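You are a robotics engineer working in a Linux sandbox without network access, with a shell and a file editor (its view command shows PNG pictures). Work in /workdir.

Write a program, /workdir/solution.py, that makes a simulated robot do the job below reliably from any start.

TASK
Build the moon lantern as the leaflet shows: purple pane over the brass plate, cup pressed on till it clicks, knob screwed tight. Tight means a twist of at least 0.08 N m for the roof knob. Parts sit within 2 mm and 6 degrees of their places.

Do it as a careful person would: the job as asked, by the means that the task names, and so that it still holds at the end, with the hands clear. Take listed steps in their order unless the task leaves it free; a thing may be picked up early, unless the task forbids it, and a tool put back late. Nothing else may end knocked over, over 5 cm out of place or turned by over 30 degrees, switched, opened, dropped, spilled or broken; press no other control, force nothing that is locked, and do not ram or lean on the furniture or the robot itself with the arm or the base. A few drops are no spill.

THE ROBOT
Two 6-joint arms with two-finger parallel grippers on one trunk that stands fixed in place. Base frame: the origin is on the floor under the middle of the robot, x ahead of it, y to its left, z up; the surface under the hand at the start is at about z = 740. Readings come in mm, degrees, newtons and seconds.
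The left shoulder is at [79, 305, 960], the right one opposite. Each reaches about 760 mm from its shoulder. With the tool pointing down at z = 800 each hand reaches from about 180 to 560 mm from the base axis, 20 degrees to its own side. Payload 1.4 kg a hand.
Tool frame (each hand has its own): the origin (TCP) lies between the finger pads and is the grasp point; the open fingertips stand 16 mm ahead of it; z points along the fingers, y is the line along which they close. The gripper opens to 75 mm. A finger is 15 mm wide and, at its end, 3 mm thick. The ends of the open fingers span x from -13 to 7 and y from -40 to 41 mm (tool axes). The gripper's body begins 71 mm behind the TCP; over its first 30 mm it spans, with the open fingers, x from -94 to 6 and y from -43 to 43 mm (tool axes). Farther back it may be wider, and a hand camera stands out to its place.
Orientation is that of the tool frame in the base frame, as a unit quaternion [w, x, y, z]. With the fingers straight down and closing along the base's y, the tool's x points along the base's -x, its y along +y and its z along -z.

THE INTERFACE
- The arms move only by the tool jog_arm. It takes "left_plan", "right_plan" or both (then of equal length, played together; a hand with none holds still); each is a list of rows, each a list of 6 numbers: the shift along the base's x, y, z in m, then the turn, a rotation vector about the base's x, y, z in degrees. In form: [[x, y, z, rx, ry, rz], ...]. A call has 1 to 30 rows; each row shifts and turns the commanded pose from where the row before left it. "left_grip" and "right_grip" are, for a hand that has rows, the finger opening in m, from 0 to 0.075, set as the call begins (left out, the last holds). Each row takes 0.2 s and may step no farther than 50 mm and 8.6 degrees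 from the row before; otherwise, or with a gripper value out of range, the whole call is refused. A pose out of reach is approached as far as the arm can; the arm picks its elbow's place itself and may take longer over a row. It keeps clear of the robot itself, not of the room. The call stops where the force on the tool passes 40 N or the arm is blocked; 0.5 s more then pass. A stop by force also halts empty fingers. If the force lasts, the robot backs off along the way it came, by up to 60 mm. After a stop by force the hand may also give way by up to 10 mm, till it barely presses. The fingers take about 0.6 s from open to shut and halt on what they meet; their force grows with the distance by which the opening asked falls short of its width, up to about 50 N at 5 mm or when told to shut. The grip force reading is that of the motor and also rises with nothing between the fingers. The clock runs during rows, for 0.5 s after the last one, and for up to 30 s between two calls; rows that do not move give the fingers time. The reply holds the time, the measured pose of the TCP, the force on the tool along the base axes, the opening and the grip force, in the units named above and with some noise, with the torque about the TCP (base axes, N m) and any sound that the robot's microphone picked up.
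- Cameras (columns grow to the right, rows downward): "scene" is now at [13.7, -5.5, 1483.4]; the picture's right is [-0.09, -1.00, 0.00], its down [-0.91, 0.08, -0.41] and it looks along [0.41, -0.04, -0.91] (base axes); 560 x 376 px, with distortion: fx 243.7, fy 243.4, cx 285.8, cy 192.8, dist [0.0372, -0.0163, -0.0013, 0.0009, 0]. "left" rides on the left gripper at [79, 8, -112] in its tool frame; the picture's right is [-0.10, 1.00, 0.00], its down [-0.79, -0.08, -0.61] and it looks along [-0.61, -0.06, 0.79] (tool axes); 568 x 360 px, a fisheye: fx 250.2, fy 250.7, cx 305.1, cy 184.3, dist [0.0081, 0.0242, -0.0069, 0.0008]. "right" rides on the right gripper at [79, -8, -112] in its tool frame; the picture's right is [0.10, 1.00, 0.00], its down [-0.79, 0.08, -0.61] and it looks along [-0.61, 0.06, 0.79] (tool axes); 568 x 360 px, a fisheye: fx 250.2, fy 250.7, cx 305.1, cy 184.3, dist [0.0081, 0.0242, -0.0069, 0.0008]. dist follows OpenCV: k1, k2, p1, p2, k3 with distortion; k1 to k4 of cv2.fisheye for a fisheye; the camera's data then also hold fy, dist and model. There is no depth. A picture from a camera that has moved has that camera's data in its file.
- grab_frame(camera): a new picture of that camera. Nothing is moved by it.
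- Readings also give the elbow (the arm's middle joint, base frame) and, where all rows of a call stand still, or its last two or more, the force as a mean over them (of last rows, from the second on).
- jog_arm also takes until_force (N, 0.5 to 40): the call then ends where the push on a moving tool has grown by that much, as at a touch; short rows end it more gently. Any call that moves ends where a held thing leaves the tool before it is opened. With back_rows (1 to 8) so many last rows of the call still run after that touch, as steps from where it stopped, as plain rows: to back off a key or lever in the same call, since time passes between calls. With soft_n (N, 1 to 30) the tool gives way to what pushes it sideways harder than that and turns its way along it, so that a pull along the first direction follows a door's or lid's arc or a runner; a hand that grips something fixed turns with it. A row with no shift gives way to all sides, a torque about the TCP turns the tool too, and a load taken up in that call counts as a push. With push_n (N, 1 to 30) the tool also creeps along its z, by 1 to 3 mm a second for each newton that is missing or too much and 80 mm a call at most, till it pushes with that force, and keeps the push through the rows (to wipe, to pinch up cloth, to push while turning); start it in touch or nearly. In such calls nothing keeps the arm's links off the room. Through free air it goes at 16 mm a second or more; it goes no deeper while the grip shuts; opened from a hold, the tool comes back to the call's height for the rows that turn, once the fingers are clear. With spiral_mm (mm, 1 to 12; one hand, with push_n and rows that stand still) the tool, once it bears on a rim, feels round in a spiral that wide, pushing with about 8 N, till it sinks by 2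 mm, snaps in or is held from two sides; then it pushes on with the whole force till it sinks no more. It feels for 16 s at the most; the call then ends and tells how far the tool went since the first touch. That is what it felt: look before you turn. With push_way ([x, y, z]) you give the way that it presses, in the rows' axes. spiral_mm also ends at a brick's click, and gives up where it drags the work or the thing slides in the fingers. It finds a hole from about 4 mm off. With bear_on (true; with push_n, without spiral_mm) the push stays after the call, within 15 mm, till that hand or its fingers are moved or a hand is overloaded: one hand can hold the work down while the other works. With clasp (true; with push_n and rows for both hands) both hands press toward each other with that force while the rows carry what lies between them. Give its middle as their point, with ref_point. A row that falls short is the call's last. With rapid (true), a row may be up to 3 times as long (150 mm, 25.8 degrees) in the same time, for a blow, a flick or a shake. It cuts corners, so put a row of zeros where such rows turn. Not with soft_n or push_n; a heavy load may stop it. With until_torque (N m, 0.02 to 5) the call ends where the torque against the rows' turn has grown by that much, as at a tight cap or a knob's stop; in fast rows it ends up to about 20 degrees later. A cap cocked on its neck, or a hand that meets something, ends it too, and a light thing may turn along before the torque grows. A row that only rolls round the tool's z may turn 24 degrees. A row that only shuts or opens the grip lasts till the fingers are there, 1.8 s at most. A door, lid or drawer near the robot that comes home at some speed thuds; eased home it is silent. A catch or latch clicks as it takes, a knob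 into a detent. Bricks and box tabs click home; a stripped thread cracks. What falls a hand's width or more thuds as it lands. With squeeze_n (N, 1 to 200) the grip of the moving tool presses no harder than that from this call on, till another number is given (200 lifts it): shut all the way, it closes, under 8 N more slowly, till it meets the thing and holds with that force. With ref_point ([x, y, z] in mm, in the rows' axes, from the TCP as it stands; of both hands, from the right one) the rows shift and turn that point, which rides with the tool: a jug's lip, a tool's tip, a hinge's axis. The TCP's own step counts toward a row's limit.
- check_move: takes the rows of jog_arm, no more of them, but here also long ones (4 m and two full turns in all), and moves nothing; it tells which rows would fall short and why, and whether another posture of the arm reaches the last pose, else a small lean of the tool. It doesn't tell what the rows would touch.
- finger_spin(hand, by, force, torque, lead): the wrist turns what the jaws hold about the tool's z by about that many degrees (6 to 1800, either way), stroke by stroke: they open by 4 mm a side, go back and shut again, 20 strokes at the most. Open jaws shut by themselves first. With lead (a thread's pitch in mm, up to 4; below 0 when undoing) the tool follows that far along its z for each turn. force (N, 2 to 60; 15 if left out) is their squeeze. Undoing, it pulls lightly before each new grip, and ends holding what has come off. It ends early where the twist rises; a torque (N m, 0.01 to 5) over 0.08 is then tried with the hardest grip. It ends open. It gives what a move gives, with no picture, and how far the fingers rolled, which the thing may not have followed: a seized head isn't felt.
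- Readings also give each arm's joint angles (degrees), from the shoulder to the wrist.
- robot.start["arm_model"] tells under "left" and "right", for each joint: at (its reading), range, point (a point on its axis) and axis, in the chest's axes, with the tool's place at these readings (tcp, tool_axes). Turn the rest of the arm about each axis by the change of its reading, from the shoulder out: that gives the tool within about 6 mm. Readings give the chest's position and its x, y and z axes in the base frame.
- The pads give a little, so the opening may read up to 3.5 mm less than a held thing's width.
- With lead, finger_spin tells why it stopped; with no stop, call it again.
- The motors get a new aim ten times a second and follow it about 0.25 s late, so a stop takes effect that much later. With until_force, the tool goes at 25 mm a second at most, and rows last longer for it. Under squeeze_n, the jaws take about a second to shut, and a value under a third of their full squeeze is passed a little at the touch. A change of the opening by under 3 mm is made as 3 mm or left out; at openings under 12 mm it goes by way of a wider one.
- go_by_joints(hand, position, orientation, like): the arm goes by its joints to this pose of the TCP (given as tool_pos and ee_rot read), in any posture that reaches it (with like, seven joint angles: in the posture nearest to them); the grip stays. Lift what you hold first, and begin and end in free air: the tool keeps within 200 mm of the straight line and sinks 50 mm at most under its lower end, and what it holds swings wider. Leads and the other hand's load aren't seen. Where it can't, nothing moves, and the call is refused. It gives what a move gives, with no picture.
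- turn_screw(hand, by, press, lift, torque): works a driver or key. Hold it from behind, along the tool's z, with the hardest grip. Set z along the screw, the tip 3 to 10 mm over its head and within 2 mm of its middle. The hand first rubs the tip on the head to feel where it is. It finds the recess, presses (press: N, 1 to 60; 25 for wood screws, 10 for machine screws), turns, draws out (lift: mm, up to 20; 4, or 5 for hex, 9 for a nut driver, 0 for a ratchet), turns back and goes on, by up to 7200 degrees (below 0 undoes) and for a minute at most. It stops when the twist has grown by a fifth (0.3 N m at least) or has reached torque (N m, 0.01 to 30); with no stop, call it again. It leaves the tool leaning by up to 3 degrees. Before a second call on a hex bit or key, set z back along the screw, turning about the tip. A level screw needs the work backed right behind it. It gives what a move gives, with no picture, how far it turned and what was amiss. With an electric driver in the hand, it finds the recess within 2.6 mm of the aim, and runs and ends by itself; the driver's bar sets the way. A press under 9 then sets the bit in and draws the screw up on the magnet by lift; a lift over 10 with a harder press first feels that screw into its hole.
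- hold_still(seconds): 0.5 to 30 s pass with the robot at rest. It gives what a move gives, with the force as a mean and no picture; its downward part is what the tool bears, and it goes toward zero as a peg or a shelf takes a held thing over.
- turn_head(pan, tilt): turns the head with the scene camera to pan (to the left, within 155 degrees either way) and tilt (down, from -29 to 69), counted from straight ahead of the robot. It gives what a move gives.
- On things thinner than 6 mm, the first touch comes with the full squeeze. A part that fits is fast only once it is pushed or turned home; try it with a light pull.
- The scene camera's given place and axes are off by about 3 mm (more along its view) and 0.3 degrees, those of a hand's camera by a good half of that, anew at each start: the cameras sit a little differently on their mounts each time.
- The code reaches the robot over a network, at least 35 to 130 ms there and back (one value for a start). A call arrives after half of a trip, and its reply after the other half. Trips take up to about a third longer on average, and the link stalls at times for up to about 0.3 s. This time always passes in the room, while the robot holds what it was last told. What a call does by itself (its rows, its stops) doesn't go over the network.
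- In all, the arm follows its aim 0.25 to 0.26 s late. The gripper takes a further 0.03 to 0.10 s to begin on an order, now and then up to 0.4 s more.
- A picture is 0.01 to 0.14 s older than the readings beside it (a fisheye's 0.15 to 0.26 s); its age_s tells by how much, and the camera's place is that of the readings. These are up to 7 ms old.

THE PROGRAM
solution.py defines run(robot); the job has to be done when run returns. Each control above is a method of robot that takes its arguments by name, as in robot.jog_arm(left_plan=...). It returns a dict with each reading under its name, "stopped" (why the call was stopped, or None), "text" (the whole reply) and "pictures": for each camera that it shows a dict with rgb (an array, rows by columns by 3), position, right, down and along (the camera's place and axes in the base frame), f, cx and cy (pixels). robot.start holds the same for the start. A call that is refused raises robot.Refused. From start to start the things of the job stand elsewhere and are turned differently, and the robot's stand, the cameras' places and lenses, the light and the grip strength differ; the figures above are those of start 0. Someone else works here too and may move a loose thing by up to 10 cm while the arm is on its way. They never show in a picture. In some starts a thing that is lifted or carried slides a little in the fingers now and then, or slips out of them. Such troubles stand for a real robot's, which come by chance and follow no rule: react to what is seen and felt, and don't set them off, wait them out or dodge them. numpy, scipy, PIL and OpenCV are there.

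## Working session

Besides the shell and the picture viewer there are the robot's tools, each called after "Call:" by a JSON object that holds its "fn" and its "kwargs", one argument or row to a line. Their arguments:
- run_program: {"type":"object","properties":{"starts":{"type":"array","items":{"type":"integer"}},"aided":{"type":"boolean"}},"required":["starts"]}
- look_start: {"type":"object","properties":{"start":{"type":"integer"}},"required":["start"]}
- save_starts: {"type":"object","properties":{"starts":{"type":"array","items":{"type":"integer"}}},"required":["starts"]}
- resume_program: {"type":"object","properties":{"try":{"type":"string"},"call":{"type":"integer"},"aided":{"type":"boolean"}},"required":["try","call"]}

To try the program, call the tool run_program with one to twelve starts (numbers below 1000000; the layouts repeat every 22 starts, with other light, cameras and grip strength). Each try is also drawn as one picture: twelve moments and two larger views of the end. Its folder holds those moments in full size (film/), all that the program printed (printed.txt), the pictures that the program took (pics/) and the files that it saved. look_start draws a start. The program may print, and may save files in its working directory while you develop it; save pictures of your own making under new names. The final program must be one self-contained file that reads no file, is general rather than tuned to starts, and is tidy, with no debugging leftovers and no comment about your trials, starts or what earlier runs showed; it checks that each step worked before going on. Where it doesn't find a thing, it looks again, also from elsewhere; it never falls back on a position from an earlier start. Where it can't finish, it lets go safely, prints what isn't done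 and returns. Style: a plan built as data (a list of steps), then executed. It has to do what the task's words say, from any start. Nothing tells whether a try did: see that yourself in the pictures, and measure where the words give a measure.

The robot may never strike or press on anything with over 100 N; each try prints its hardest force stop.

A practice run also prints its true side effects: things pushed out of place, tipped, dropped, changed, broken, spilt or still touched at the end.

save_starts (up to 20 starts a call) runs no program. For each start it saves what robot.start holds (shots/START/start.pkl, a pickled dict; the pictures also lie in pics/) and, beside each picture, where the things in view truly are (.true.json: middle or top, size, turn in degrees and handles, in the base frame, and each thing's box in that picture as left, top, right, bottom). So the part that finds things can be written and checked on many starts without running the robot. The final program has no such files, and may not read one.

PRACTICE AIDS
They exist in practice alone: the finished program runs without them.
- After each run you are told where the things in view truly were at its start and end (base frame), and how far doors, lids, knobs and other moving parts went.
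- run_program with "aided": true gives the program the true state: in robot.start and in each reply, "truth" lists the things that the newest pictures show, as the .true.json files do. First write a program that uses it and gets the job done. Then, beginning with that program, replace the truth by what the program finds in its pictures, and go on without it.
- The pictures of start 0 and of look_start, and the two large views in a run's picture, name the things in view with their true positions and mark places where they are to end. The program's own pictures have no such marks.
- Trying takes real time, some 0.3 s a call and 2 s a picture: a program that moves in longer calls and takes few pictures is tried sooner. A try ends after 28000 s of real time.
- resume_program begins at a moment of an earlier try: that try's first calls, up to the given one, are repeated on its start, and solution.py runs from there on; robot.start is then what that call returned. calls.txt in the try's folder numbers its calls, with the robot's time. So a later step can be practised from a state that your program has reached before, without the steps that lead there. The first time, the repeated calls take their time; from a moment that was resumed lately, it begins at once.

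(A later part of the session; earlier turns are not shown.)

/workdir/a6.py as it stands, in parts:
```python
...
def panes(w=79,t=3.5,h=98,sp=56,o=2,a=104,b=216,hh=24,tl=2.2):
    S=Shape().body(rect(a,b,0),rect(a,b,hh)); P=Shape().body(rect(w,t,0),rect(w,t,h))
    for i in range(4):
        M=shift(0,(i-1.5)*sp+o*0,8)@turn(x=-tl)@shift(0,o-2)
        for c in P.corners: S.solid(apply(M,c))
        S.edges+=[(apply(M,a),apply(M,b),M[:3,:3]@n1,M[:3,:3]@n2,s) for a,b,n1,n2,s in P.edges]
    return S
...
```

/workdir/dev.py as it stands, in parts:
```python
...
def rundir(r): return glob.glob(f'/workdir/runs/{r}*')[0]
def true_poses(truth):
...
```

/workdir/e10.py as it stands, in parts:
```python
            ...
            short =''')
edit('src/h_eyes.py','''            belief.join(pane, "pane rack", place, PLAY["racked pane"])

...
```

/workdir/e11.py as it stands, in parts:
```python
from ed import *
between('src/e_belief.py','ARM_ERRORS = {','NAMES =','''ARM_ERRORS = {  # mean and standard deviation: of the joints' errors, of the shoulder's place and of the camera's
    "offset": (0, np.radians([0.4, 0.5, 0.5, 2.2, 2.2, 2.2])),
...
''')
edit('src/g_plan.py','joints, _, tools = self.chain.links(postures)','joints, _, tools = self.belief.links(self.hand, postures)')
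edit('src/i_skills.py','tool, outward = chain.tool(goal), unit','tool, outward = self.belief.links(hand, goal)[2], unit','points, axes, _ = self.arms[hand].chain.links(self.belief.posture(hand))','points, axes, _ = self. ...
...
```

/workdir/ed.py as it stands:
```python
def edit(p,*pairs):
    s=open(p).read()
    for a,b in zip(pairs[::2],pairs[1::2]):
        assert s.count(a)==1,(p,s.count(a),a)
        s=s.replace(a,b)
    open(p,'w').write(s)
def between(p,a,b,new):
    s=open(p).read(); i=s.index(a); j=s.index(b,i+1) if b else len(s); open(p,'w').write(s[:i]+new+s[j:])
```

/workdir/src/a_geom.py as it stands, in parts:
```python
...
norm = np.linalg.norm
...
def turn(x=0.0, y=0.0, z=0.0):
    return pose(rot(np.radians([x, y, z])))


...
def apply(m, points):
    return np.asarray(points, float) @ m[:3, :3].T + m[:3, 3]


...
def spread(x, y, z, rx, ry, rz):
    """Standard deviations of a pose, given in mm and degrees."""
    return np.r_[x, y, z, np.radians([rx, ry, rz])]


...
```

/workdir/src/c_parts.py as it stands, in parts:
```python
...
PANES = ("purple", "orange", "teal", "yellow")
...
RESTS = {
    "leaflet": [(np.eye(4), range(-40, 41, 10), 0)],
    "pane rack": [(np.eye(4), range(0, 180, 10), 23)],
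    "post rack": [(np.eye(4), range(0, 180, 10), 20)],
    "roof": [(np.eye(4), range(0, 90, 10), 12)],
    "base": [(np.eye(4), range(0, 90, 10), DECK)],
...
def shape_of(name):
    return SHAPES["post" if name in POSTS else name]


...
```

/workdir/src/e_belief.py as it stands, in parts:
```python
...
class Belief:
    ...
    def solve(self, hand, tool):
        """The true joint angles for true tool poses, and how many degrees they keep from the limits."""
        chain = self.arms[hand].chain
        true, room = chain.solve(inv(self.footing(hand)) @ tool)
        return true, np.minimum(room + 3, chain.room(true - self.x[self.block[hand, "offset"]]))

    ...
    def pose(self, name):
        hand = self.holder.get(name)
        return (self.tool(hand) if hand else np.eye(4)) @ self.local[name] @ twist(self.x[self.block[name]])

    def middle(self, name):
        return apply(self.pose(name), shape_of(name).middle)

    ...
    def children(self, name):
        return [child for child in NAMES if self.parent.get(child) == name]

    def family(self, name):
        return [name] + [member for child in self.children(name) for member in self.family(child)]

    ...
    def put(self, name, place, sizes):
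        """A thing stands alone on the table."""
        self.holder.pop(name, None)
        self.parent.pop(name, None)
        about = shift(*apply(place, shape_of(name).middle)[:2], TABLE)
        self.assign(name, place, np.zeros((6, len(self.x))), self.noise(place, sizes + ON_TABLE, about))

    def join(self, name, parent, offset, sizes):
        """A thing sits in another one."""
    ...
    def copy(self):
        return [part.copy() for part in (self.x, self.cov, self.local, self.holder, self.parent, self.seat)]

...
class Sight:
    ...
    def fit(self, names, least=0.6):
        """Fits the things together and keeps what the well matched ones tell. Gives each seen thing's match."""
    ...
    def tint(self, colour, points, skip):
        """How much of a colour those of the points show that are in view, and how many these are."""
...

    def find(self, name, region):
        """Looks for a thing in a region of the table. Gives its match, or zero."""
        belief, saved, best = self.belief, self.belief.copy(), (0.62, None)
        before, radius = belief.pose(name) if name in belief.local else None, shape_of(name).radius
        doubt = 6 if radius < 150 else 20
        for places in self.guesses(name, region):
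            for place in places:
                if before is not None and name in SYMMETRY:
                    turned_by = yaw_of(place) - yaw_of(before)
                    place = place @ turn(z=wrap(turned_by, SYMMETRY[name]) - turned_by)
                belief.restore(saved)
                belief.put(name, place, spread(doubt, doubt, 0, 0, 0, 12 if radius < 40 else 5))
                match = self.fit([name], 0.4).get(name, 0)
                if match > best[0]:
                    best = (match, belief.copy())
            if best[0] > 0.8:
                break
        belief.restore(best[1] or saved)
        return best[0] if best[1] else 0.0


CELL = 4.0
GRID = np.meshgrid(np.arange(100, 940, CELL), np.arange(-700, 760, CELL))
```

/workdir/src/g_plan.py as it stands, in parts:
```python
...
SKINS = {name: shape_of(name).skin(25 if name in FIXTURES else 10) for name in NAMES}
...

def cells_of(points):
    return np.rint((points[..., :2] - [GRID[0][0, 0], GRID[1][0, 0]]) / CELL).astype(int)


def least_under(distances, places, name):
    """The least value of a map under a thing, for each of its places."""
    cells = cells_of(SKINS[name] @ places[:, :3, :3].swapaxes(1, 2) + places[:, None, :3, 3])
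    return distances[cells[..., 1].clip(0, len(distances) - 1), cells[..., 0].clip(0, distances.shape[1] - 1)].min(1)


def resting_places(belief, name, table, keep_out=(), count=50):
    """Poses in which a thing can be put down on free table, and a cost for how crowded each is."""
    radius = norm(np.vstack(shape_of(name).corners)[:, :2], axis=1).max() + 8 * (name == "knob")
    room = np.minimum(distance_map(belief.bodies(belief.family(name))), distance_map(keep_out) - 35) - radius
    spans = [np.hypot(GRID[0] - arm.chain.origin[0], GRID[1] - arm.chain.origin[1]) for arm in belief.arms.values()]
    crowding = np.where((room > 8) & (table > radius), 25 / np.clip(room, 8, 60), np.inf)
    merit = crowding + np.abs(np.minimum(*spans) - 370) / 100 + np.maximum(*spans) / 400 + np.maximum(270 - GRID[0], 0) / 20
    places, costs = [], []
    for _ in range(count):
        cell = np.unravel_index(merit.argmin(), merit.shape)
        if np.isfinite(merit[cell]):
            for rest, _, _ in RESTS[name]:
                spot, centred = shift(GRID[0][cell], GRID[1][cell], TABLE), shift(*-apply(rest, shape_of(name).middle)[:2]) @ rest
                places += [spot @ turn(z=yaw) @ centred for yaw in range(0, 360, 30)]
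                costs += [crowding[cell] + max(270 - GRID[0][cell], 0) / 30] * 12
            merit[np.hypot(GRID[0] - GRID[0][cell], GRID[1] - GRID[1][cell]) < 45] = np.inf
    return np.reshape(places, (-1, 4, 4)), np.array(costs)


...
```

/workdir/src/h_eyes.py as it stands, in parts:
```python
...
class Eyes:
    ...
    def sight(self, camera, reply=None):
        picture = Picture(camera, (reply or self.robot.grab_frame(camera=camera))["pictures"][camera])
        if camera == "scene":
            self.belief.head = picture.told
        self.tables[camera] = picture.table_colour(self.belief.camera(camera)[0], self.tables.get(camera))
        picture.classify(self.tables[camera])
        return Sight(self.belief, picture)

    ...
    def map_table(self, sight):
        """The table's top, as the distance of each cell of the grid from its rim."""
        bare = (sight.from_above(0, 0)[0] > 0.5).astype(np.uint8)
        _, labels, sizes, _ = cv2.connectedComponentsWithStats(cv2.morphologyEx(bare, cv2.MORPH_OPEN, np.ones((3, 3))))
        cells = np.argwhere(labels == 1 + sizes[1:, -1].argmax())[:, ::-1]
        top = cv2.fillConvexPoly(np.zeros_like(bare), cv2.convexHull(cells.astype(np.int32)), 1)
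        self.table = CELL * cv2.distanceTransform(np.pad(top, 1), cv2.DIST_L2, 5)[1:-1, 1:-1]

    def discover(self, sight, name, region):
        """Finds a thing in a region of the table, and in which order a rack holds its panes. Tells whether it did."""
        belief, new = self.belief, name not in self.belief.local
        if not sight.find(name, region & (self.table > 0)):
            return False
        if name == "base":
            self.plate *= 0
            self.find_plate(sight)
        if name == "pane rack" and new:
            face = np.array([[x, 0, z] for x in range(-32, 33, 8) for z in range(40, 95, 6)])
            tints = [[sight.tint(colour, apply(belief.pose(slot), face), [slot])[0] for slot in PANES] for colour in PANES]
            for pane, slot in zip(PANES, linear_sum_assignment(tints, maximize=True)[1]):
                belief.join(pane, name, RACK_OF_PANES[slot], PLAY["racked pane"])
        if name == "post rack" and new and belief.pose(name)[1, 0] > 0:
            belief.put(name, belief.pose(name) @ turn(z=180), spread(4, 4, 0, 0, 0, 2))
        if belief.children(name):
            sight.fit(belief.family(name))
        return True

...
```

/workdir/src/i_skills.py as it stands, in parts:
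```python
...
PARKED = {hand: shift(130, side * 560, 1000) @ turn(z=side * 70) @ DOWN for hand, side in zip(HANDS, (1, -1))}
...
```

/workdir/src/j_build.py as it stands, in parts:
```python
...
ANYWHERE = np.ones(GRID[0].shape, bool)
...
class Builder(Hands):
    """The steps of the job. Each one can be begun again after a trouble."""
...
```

```bash
cd /workdir && for s in 1 2 3 4; do echo == $s; cut -c1-170 runs/028_start$s/notes.txt | grep "TROUBLE\|PLAN\|MARK\|SITE\|NUDGE\|RELAY\|LOCATED\|RECOVER" | head -40; done
```

```text
== 1
[13] ==== MARK survey parts cpu 6
[13] PLAN cup 1.99 right 20.0
[37] ==== MARK mount cup cpu 9
[37] SITE 37.5 23.93 [345.0,-10.0,740.0] 172.75
[60] ==== MARK site base cpu 30
[60] PLAN candle 1.12 left 10.0
[85] ==== MARK mount candle cpu 33
[85] PLAN post 1 1.52 left 10.0
[111] ==== MARK mount post 1 cpu 36
[111] PLAN post 2 1.55 left 10.0
[133] ==== MARK mount post 2 cpu 38
[133] PLAN post 3 2.1 left 0.0
[159] ==== MARK mount post 3 cpu 42
[159] PLAN post 4 1.87 left 20.0
[184] ==== MARK mount post 4 cpu 46
[184] PLAN purple 1.57 left 20.0
[186] TROUBLE the purple is not where it was 
[191] RECOVER {'pane rack': np.float64(0.69), 'post rack': np.float64(0.89), 'roof': np.float64(0.92), 'base': np.float64(0.77), 'crown': np.float64(0.97), 'knob': np.flo
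[191] PLAN purple 1.57 left 20.0
[193] TROUBLE the purple is not where it was 
[198] RECOVER {'pane rack': np.float64(0.7), 'post rack': np.float64(0.88), 'roof': np.float64(0.93), 'base': np.float64(0.76), 'crown': np.float64(0.97), 'knob': np.floa
[198] PLAN purple 1.56 left 20.0
[200] TROUBLE the purple is not where it was 
[205] RECOVER {'pane rack': np.float64(0.7), 'post rack': np.float64(0.87), 'roof': np.float64(0.93), 'base': np.float64(0.75), 'crown': np.float64(0.97), 'knob': np.floa
[205] PLAN purple 1.57 left 20.0
[207] TROUBLE the purple is not where it was 
== 2
[13] ==== MARK survey parts cpu 6
[13] PLAN cup 1.8 right 10.0
[43] ==== MARK mount cup cpu 9
[43] SITE 19.85 19.85 [348.6,-39.1,740.0] 170.84
[43] ==== MARK site base cpu 30
[43] PLAN candle 1.37 left 10.0
[46] TROUBLE the candle is not where it was 
[51] RECOVER {'pane rack': np.float64(0.8), 'post rack': np.float64(0.78), 'roof': np.float64(0.96), 'base': np.float64(0.83), 'crown': np.float64(0.94), 'candle': np.flo
[53] LOCATED candle scene [231.3,415.6,771.0]
[53] PLAN candle 1.33 left 10.0
[86] ==== MARK mount candle cpu 35
[86] PLAN post 1 1.43 left 10.0
[114] ==== MARK mount post 1 cpu 40
[114] PLAN post 2 1.8 left 0.0
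[144] ==== MARK mount post 2 cpu 45
[144] PLAN post 3 2.27 left 10.0
[169] ==== MARK mount post 3 cpu 49
[169] PLAN post 4 2.21 right 20.0
[196] ==== MARK mount post 4 cpu 54
[196] PLAN purple 1.76 left 20.0
[199] TROUBLE the purple is not where it was 
[204] RECOVER {'pane rack': np.float64(0.8), 'post rack': np.float64(0.84), 'roof': np.float64(0.97), 'base': np.float64(0.7), 'crown': np.float64(0.95), 'knob': np.float
[204] PLAN purple 1.75 left 20.0
[206] TROUBLE the purple is not where it was 
[211] RECOVER {'pane rack': np.float64(0.79), 'post rack': np.float64(0.84), 'roof': np.float64(0.97), 'base': np.float64(0.72), 'crown': np.float64(0.96), 'knob': np.flo
[211] PLAN purple 1.74 left 20.0
[213] TROUBLE the purple is not where it was 
[218] RECOVER {'pane rack': np.float64(0.81), 'post rack': np.float64(0.84), 'roof': np.float64(0.97), 'base': np.float64(0.71), 'crown': np.float64(0.95), 'knob': np.flo
[218] PLAN purple 1.74 left 20.0
[220] TROUBLE the purple is not where it was 
== 3
[13] ==== MARK survey parts cpu 7
[13] PLAN cup 2.1 left 20.0
[28] TROUBLE the base is not where it was 
[32] RECOVER {'pane rack': np.float64(0.76), 'post rack': np.float64(0.8), 'roof': np.float64(0.92), 'base': np.float64(0.86), 'crown': np.float64(0.95), 'candle': np.flo
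[34] TROUBLE the base is not where it was 
[38] RECOVER {'pane rack': np.float64(0.74), 'post rack': np.float64(0.81), 'roof': np.float64(0.93), 'base': np.float64(0.86), 'crown': np.float64(0.95), 'candle': np.fl
[88] ==== MARK mount cup cpu 13
[88] SITE 238.13 19.59 [315.0,-30.0,740.0] 178.49
[110] ==== MARK site base cpu 41
[110] PLAN candle 1.7 left 20.0
[133] ==== MARK mount candle cpu 44
[133] PLAN post 1 inf None None
[133] NUDGE post rack 0.0 [0.0,0.0,0.0,-0.0,-0.0,-0.0]
[133] TROUBLE the post 1 is out of reach 
[138] RECOVER {'pane rack': np.float64(0.79), 'post rack': np.float64(0.79), 'roof': np.float64(0.9), 'base': np.float64(0.86), 'crown': np.float64(0.95), 'knob': np.floa
[138] PLAN post 1 inf None None
[138] NUDGE post rack 0.0 [0.0,0.0,0.0,0.0,0.0,0.0]
[138] TROUBLE the post 1 is out of reach 
[140] RECOVER {'pane rack': np.float64(0.79), 'post rack': np.float64(0.8), 'roof': np.float64(0.9), 'base': np.float64(0.85), 'crown': np.float64(0.96), 'knob': np.float
[140] PLAN post 1 inf None None
[140] NUDGE post rack 0.0 [0.0,0.0,0.0,-0.0,0.0,0.0]
[140] TROUBLE the post 1 is out of reach 
[142] RECOVER {'pane rack': np.float64(0.78), 'post rack': np.float64(0.79), 'roof': np.float64(0.9), 'base': np.float64(0.85), 'crown': np.float64(0.96), 'knob': np.floa
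[142] PLAN post 1 inf None None
[142] NUDGE post rack 0.0 [0.0,0.0,0.0,0.0,0.0,0.0]
[142] TROUBLE the post 1 is out of reach 
== 4
[13] ==== MARK survey parts cpu 6
[13] PLAN cup 2.29 right 20.0
[40] ==== MARK mount cup cpu 9
[40] SITE 25.19 20.21 [330.0,-30.0,740.0] -173.24
[61] ==== MARK site base cpu 30
[61] PLAN candle 1.14 left 10.0
[64] TROUBLE the candle is not where it was 
[69] RECOVER {'pane rack': np.float64(0.84), 'post rack': np.float64(0.86), 'roof': np.float64(0.95), 'base': np.float64(0.83), 'crown': np.float64(0.94), 'candle': np.fl
[69] PLAN candle 1.17 left 10.0
[71] TROUBLE the candle is not where it was 
[76] RECOVER {'pane rack': np.float64(0.83), 'post rack': np.float64(0.86), 'roof': np.float64(0.95), 'base': np.float64(0.83), 'crown': np.float64(0.95), 'candle': np.fl
[76] PLAN candle 1.19 left 10.0
[78] TROUBLE the candle is not where it was 
[83] RECOVER {'pane rack': np.float64(0.83), 'post rack': np.float64(0.86), 'roof': np.float64(0.95), 'base': np.float64(0.83), 'crown': np.float64(0.95), 'candle': np.fl
[83] PLAN candle 1.2 left 10.0
[85] TROUBLE the candle is not where it was 
```

```bash
cd /workdir && ls runs/028_start1/pics | head -8; python - <<'E'
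import cv2,numpy as np,glob
ims=[cv2.imread(sorted(glob.glob(f'/workdir/runs/028_start{s}/pics/*scene*.png'))[1]) for s in (1,2,3,4)]
ims=[cv2.resize(i,None,fx=1.4,fy=1.4,interpolation=cv2.INTER_CUBIC) for i in ims]
cv2.imwrite('/workdir/v/a.png',np.vstack([np.hstack(ims[:2]),np.hstack(ims[2:])]))
E
```

```text
000_left.json
000_left.png
000_right.json
000_right.png
000_scene.json
000_scene.png
005_scene.json
005_scene.png
```

View /workdir/v/a.png

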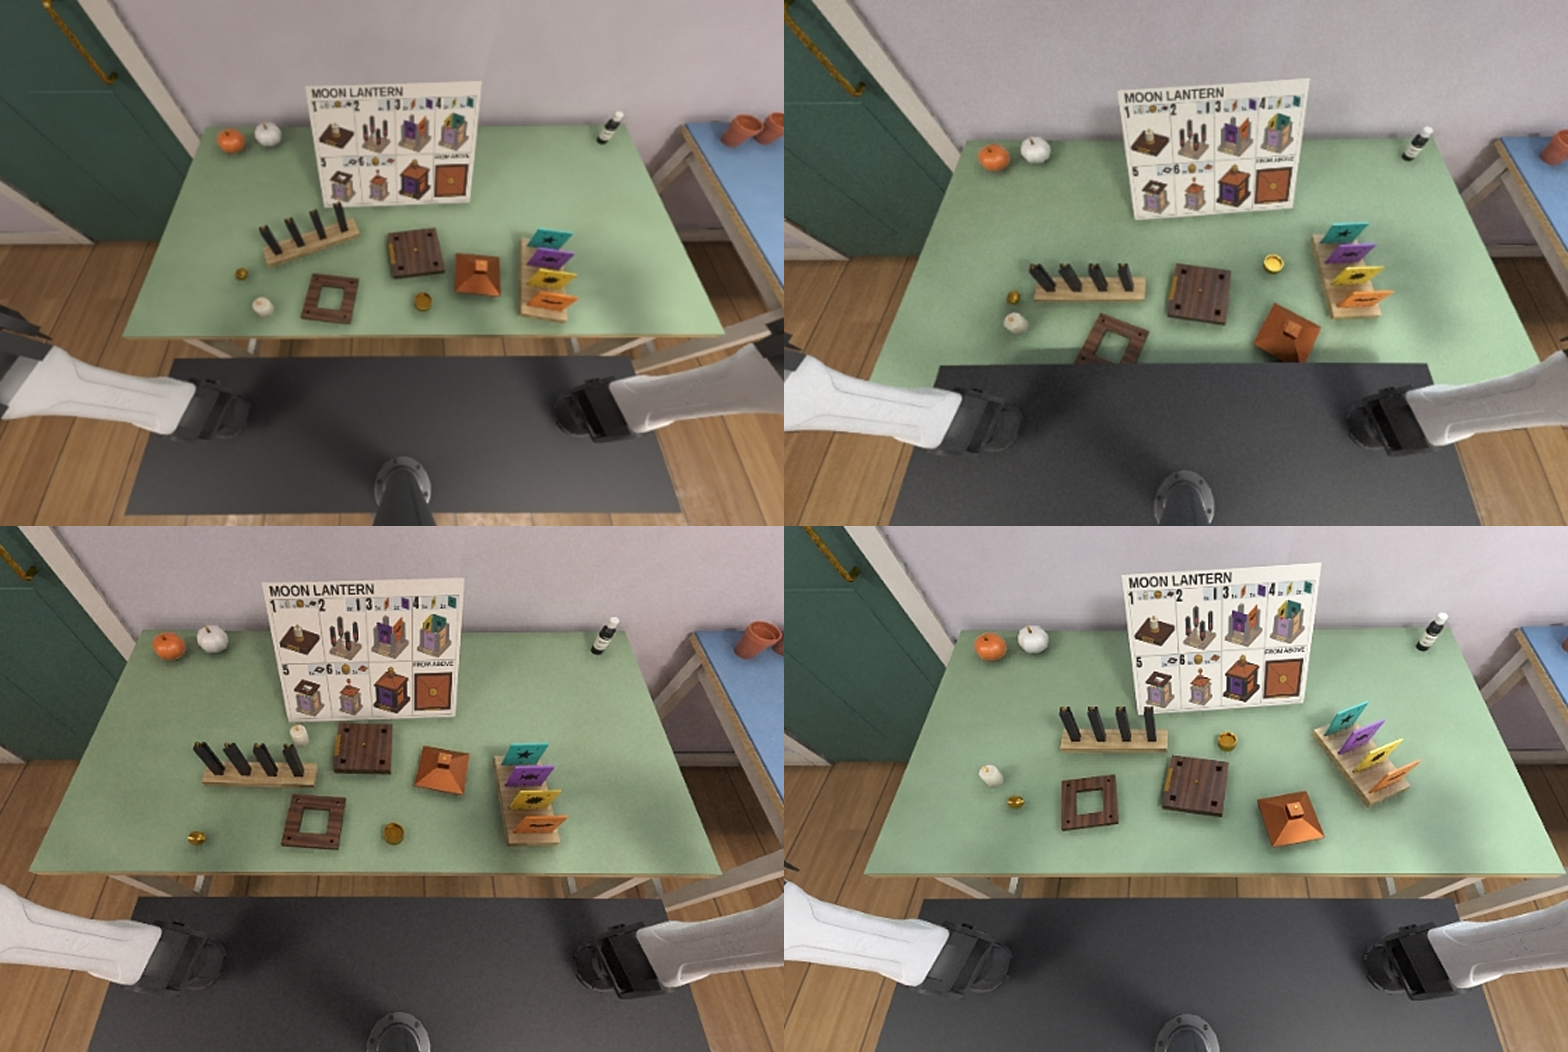

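```bash
cd /workdir && python - <<'E'
from ed import *
edit('src/e_belief.py',
'''    def find(self, name, region):
        """Looks for a thing in a region of the table. Gives its match, or zero."""
        belief, saved, best = self.belief, self.belief.copy(), (0.62, None)
''','''    def sort_panes(self):
        """Finds in which order the panes stand in their rack."""
        belief, face = self.belief, np.array([[x, 0, z] for x in range(-32, 33, 8) for z in range(40, 95, 6)])
        slots = [belief.seat[pane] for pane in PANES]
        tints = [[self.tint(colour, apply(belief.pose(slot), face), [slot])[0] for slot in PANES] for colour in PANES]
        for pane, slot in zip(PANES, linear_sum_assignment(tints, maximize=True)[1]):
            belief.join(pane, "pane rack", *slots[slot])

    def find(self, name, region):
        """Looks for a thing, with all that sits in it, in a region of the table. Gives the match, or zero."""
        belief, saved, best = self.belief, self.belief.copy(), (0.6, None)
''',
'''                match = self.fit([name], 0.4).get(name, 0)
                if match > best[0]:
''','''                match = self.fit([name], 0.4).get(name, 0) * least_under(region, belief.pose(name)[None], name, 0)[0]
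                if match > 0.45 and belief.children(name):
                    if name == "pane rack" and before is None:
                        self.sort_panes()
                    match = np.mean([match, *self.fit(belief.family(name)).values()])
                if match > best[0]:
''')
edit('src/h_eyes.py',
'''        """Finds a thing in a region of the table, and in which order a rack holds its panes. Tells whether it did."""
        belief, new = self.belief, name not in self.belief.local
''','''        """Finds a thing in a region of the table. Tells whether it did."""
        belief, new = self.belief, name not in self.belief.local
''')
between('src/h_eyes.py','        if name == "pane rack" and new:','        if name == "post rack" and new','')
edit('src/h_eyes.py','''            belief.put(name, belief.pose(name) @ turn(z=180), spread(4, 4, 0, 0, 0, 2))
        if belief.children(name):
            sight.fit(belief.family(name))
''','''            belief.put(name, belief.pose(name) @ turn(z=180), spread(4, 4, 0, 0, 0, 2))
            sight.fit(belief.family(name))
''')
edit('src/e_belief.py',''' * least_under(region, belief.pose(name)[None], name, 0)[0]''',''' * value_at(region, belief.middle(name))''',
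'''GRID = np.meshgrid(np.arange(100, 940, CELL), np.arange(-700, 760, CELL))''',
'''GRID = np.meshgrid(np.arange(100, 940, CELL), np.arange(-700, 760, CELL))


def cells_of(points):
    return np.rint((points[..., :2] - [GRID[0][0, 0], GRID[1][0, 0]]) / CELL).astype(int)


def value_at(values, points):
    """What a map of the table holds under the points."""
    cells = cells_of(points)
    return values[cells[..., 1].clip(0, values.shape[0] - 1), cells[..., 0].clip(0, values.shape[1] - 1)]''')
between('src/g_plan.py','def cells_of(points):','def resting_places','''def least_under(distances, places, name):
    """The least value of a map under a thing, for each of its places."""
    return value_at(distances, SKINS[name] @ places[:, :3, :3].swapaxes(1, 2) + places[:, None, :3, 3]).min(1)


''')
E
tail -5 src/e_belief.py; cat > t28.py <<'E'
# discovery from parked scene pictures of earlier runs
from dev import *
import json
class R0:
    def __init__(s,st): s.start=st
def load(f):
    d=json.load(open(f[:-4]+'.json')); d['rgb']=cv2.imread(f)[...,::-1].copy(); return d
dirs=sorted(glob.glob('runs/007_start*'))+sorted(glob.glob('runs/028_start*'))+sorted(glob.glob('runs/029_start*'))
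for d in dirs if len(sys.argv)<2 else [rundir(a) for a in sys.argv[1:]]:
    k=int(d.split('start')[-1]); st=pickle.load(open(f'shots/{k%22}/start.pkl','rb')); h=Builder(R0(st)); b=h.belief
    for a in h.arms.values(): a.q=a.aim=b.solve(a.hand,PARKED[a.hand])[0]
    f=sorted(glob.glob(d+'/pics/*scene.png'))[1]; log=pickle.load(open(d+'/log.pkl','rb'))
    tr=next(r for r in (x[-1] for x in log) if isinstance(r,dict) and len(r.get('truth',[]))>12)['truth']; TP=true_poses(tr)
    S=h.eyes.sight('scene',{'pictures':{'scene':load(f)}}); h.eyes.map_table(S); o=[]; t=time.time()
    for n in RESTS:
        ok=h.eyes.discover(S,n,ANYWHERE)
        if n!='leaflet' or not ok: o.append('%s:%s'%(n[:4],'MISSING' if not ok else '%d'%norm(b.middle(n)-apply(TP[n],shape_of(n).middle)) if n in TP else '?'))
    m=S.fit([n for n in b.local if n!='leaflet'])
    print(d[5:],'%.1fs'%(time.time()-t),' '.join(o),'order',''.join(n[0] for n in sorted(PANES,key=lambda n:b.pose(n)[0,3])),'min',min(m,key=m.get),round(min(m.values()),2))
E
python t28.py
```

```text
def value_at(values, points):
    """What a map of the table holds under the points."""
    cells = cells_of(points)
    return values[cells[..., 1].clip(0, values.shape[0] - 1), cells[..., 0].clip(0, values.shape[1] - 1)]Traceback (most recent call last):
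  File "/workdir/t28.py", line 13, in <module>
    tr=next(r for r in (x[-1] for x in log) if isinstance(r,dict) and len(r.get('truth',[]))>12)['truth']; TP=true_poses(tr)
       ~~~~^^^^^^^^^^^^^^^^^^^^^^^^^^^^^^^^^^^^^^^^^^^^^^^^^^^^^^^^^^^^^^^^^^^^^^^^^^^^^^^^^^^^^
StopIteration
```

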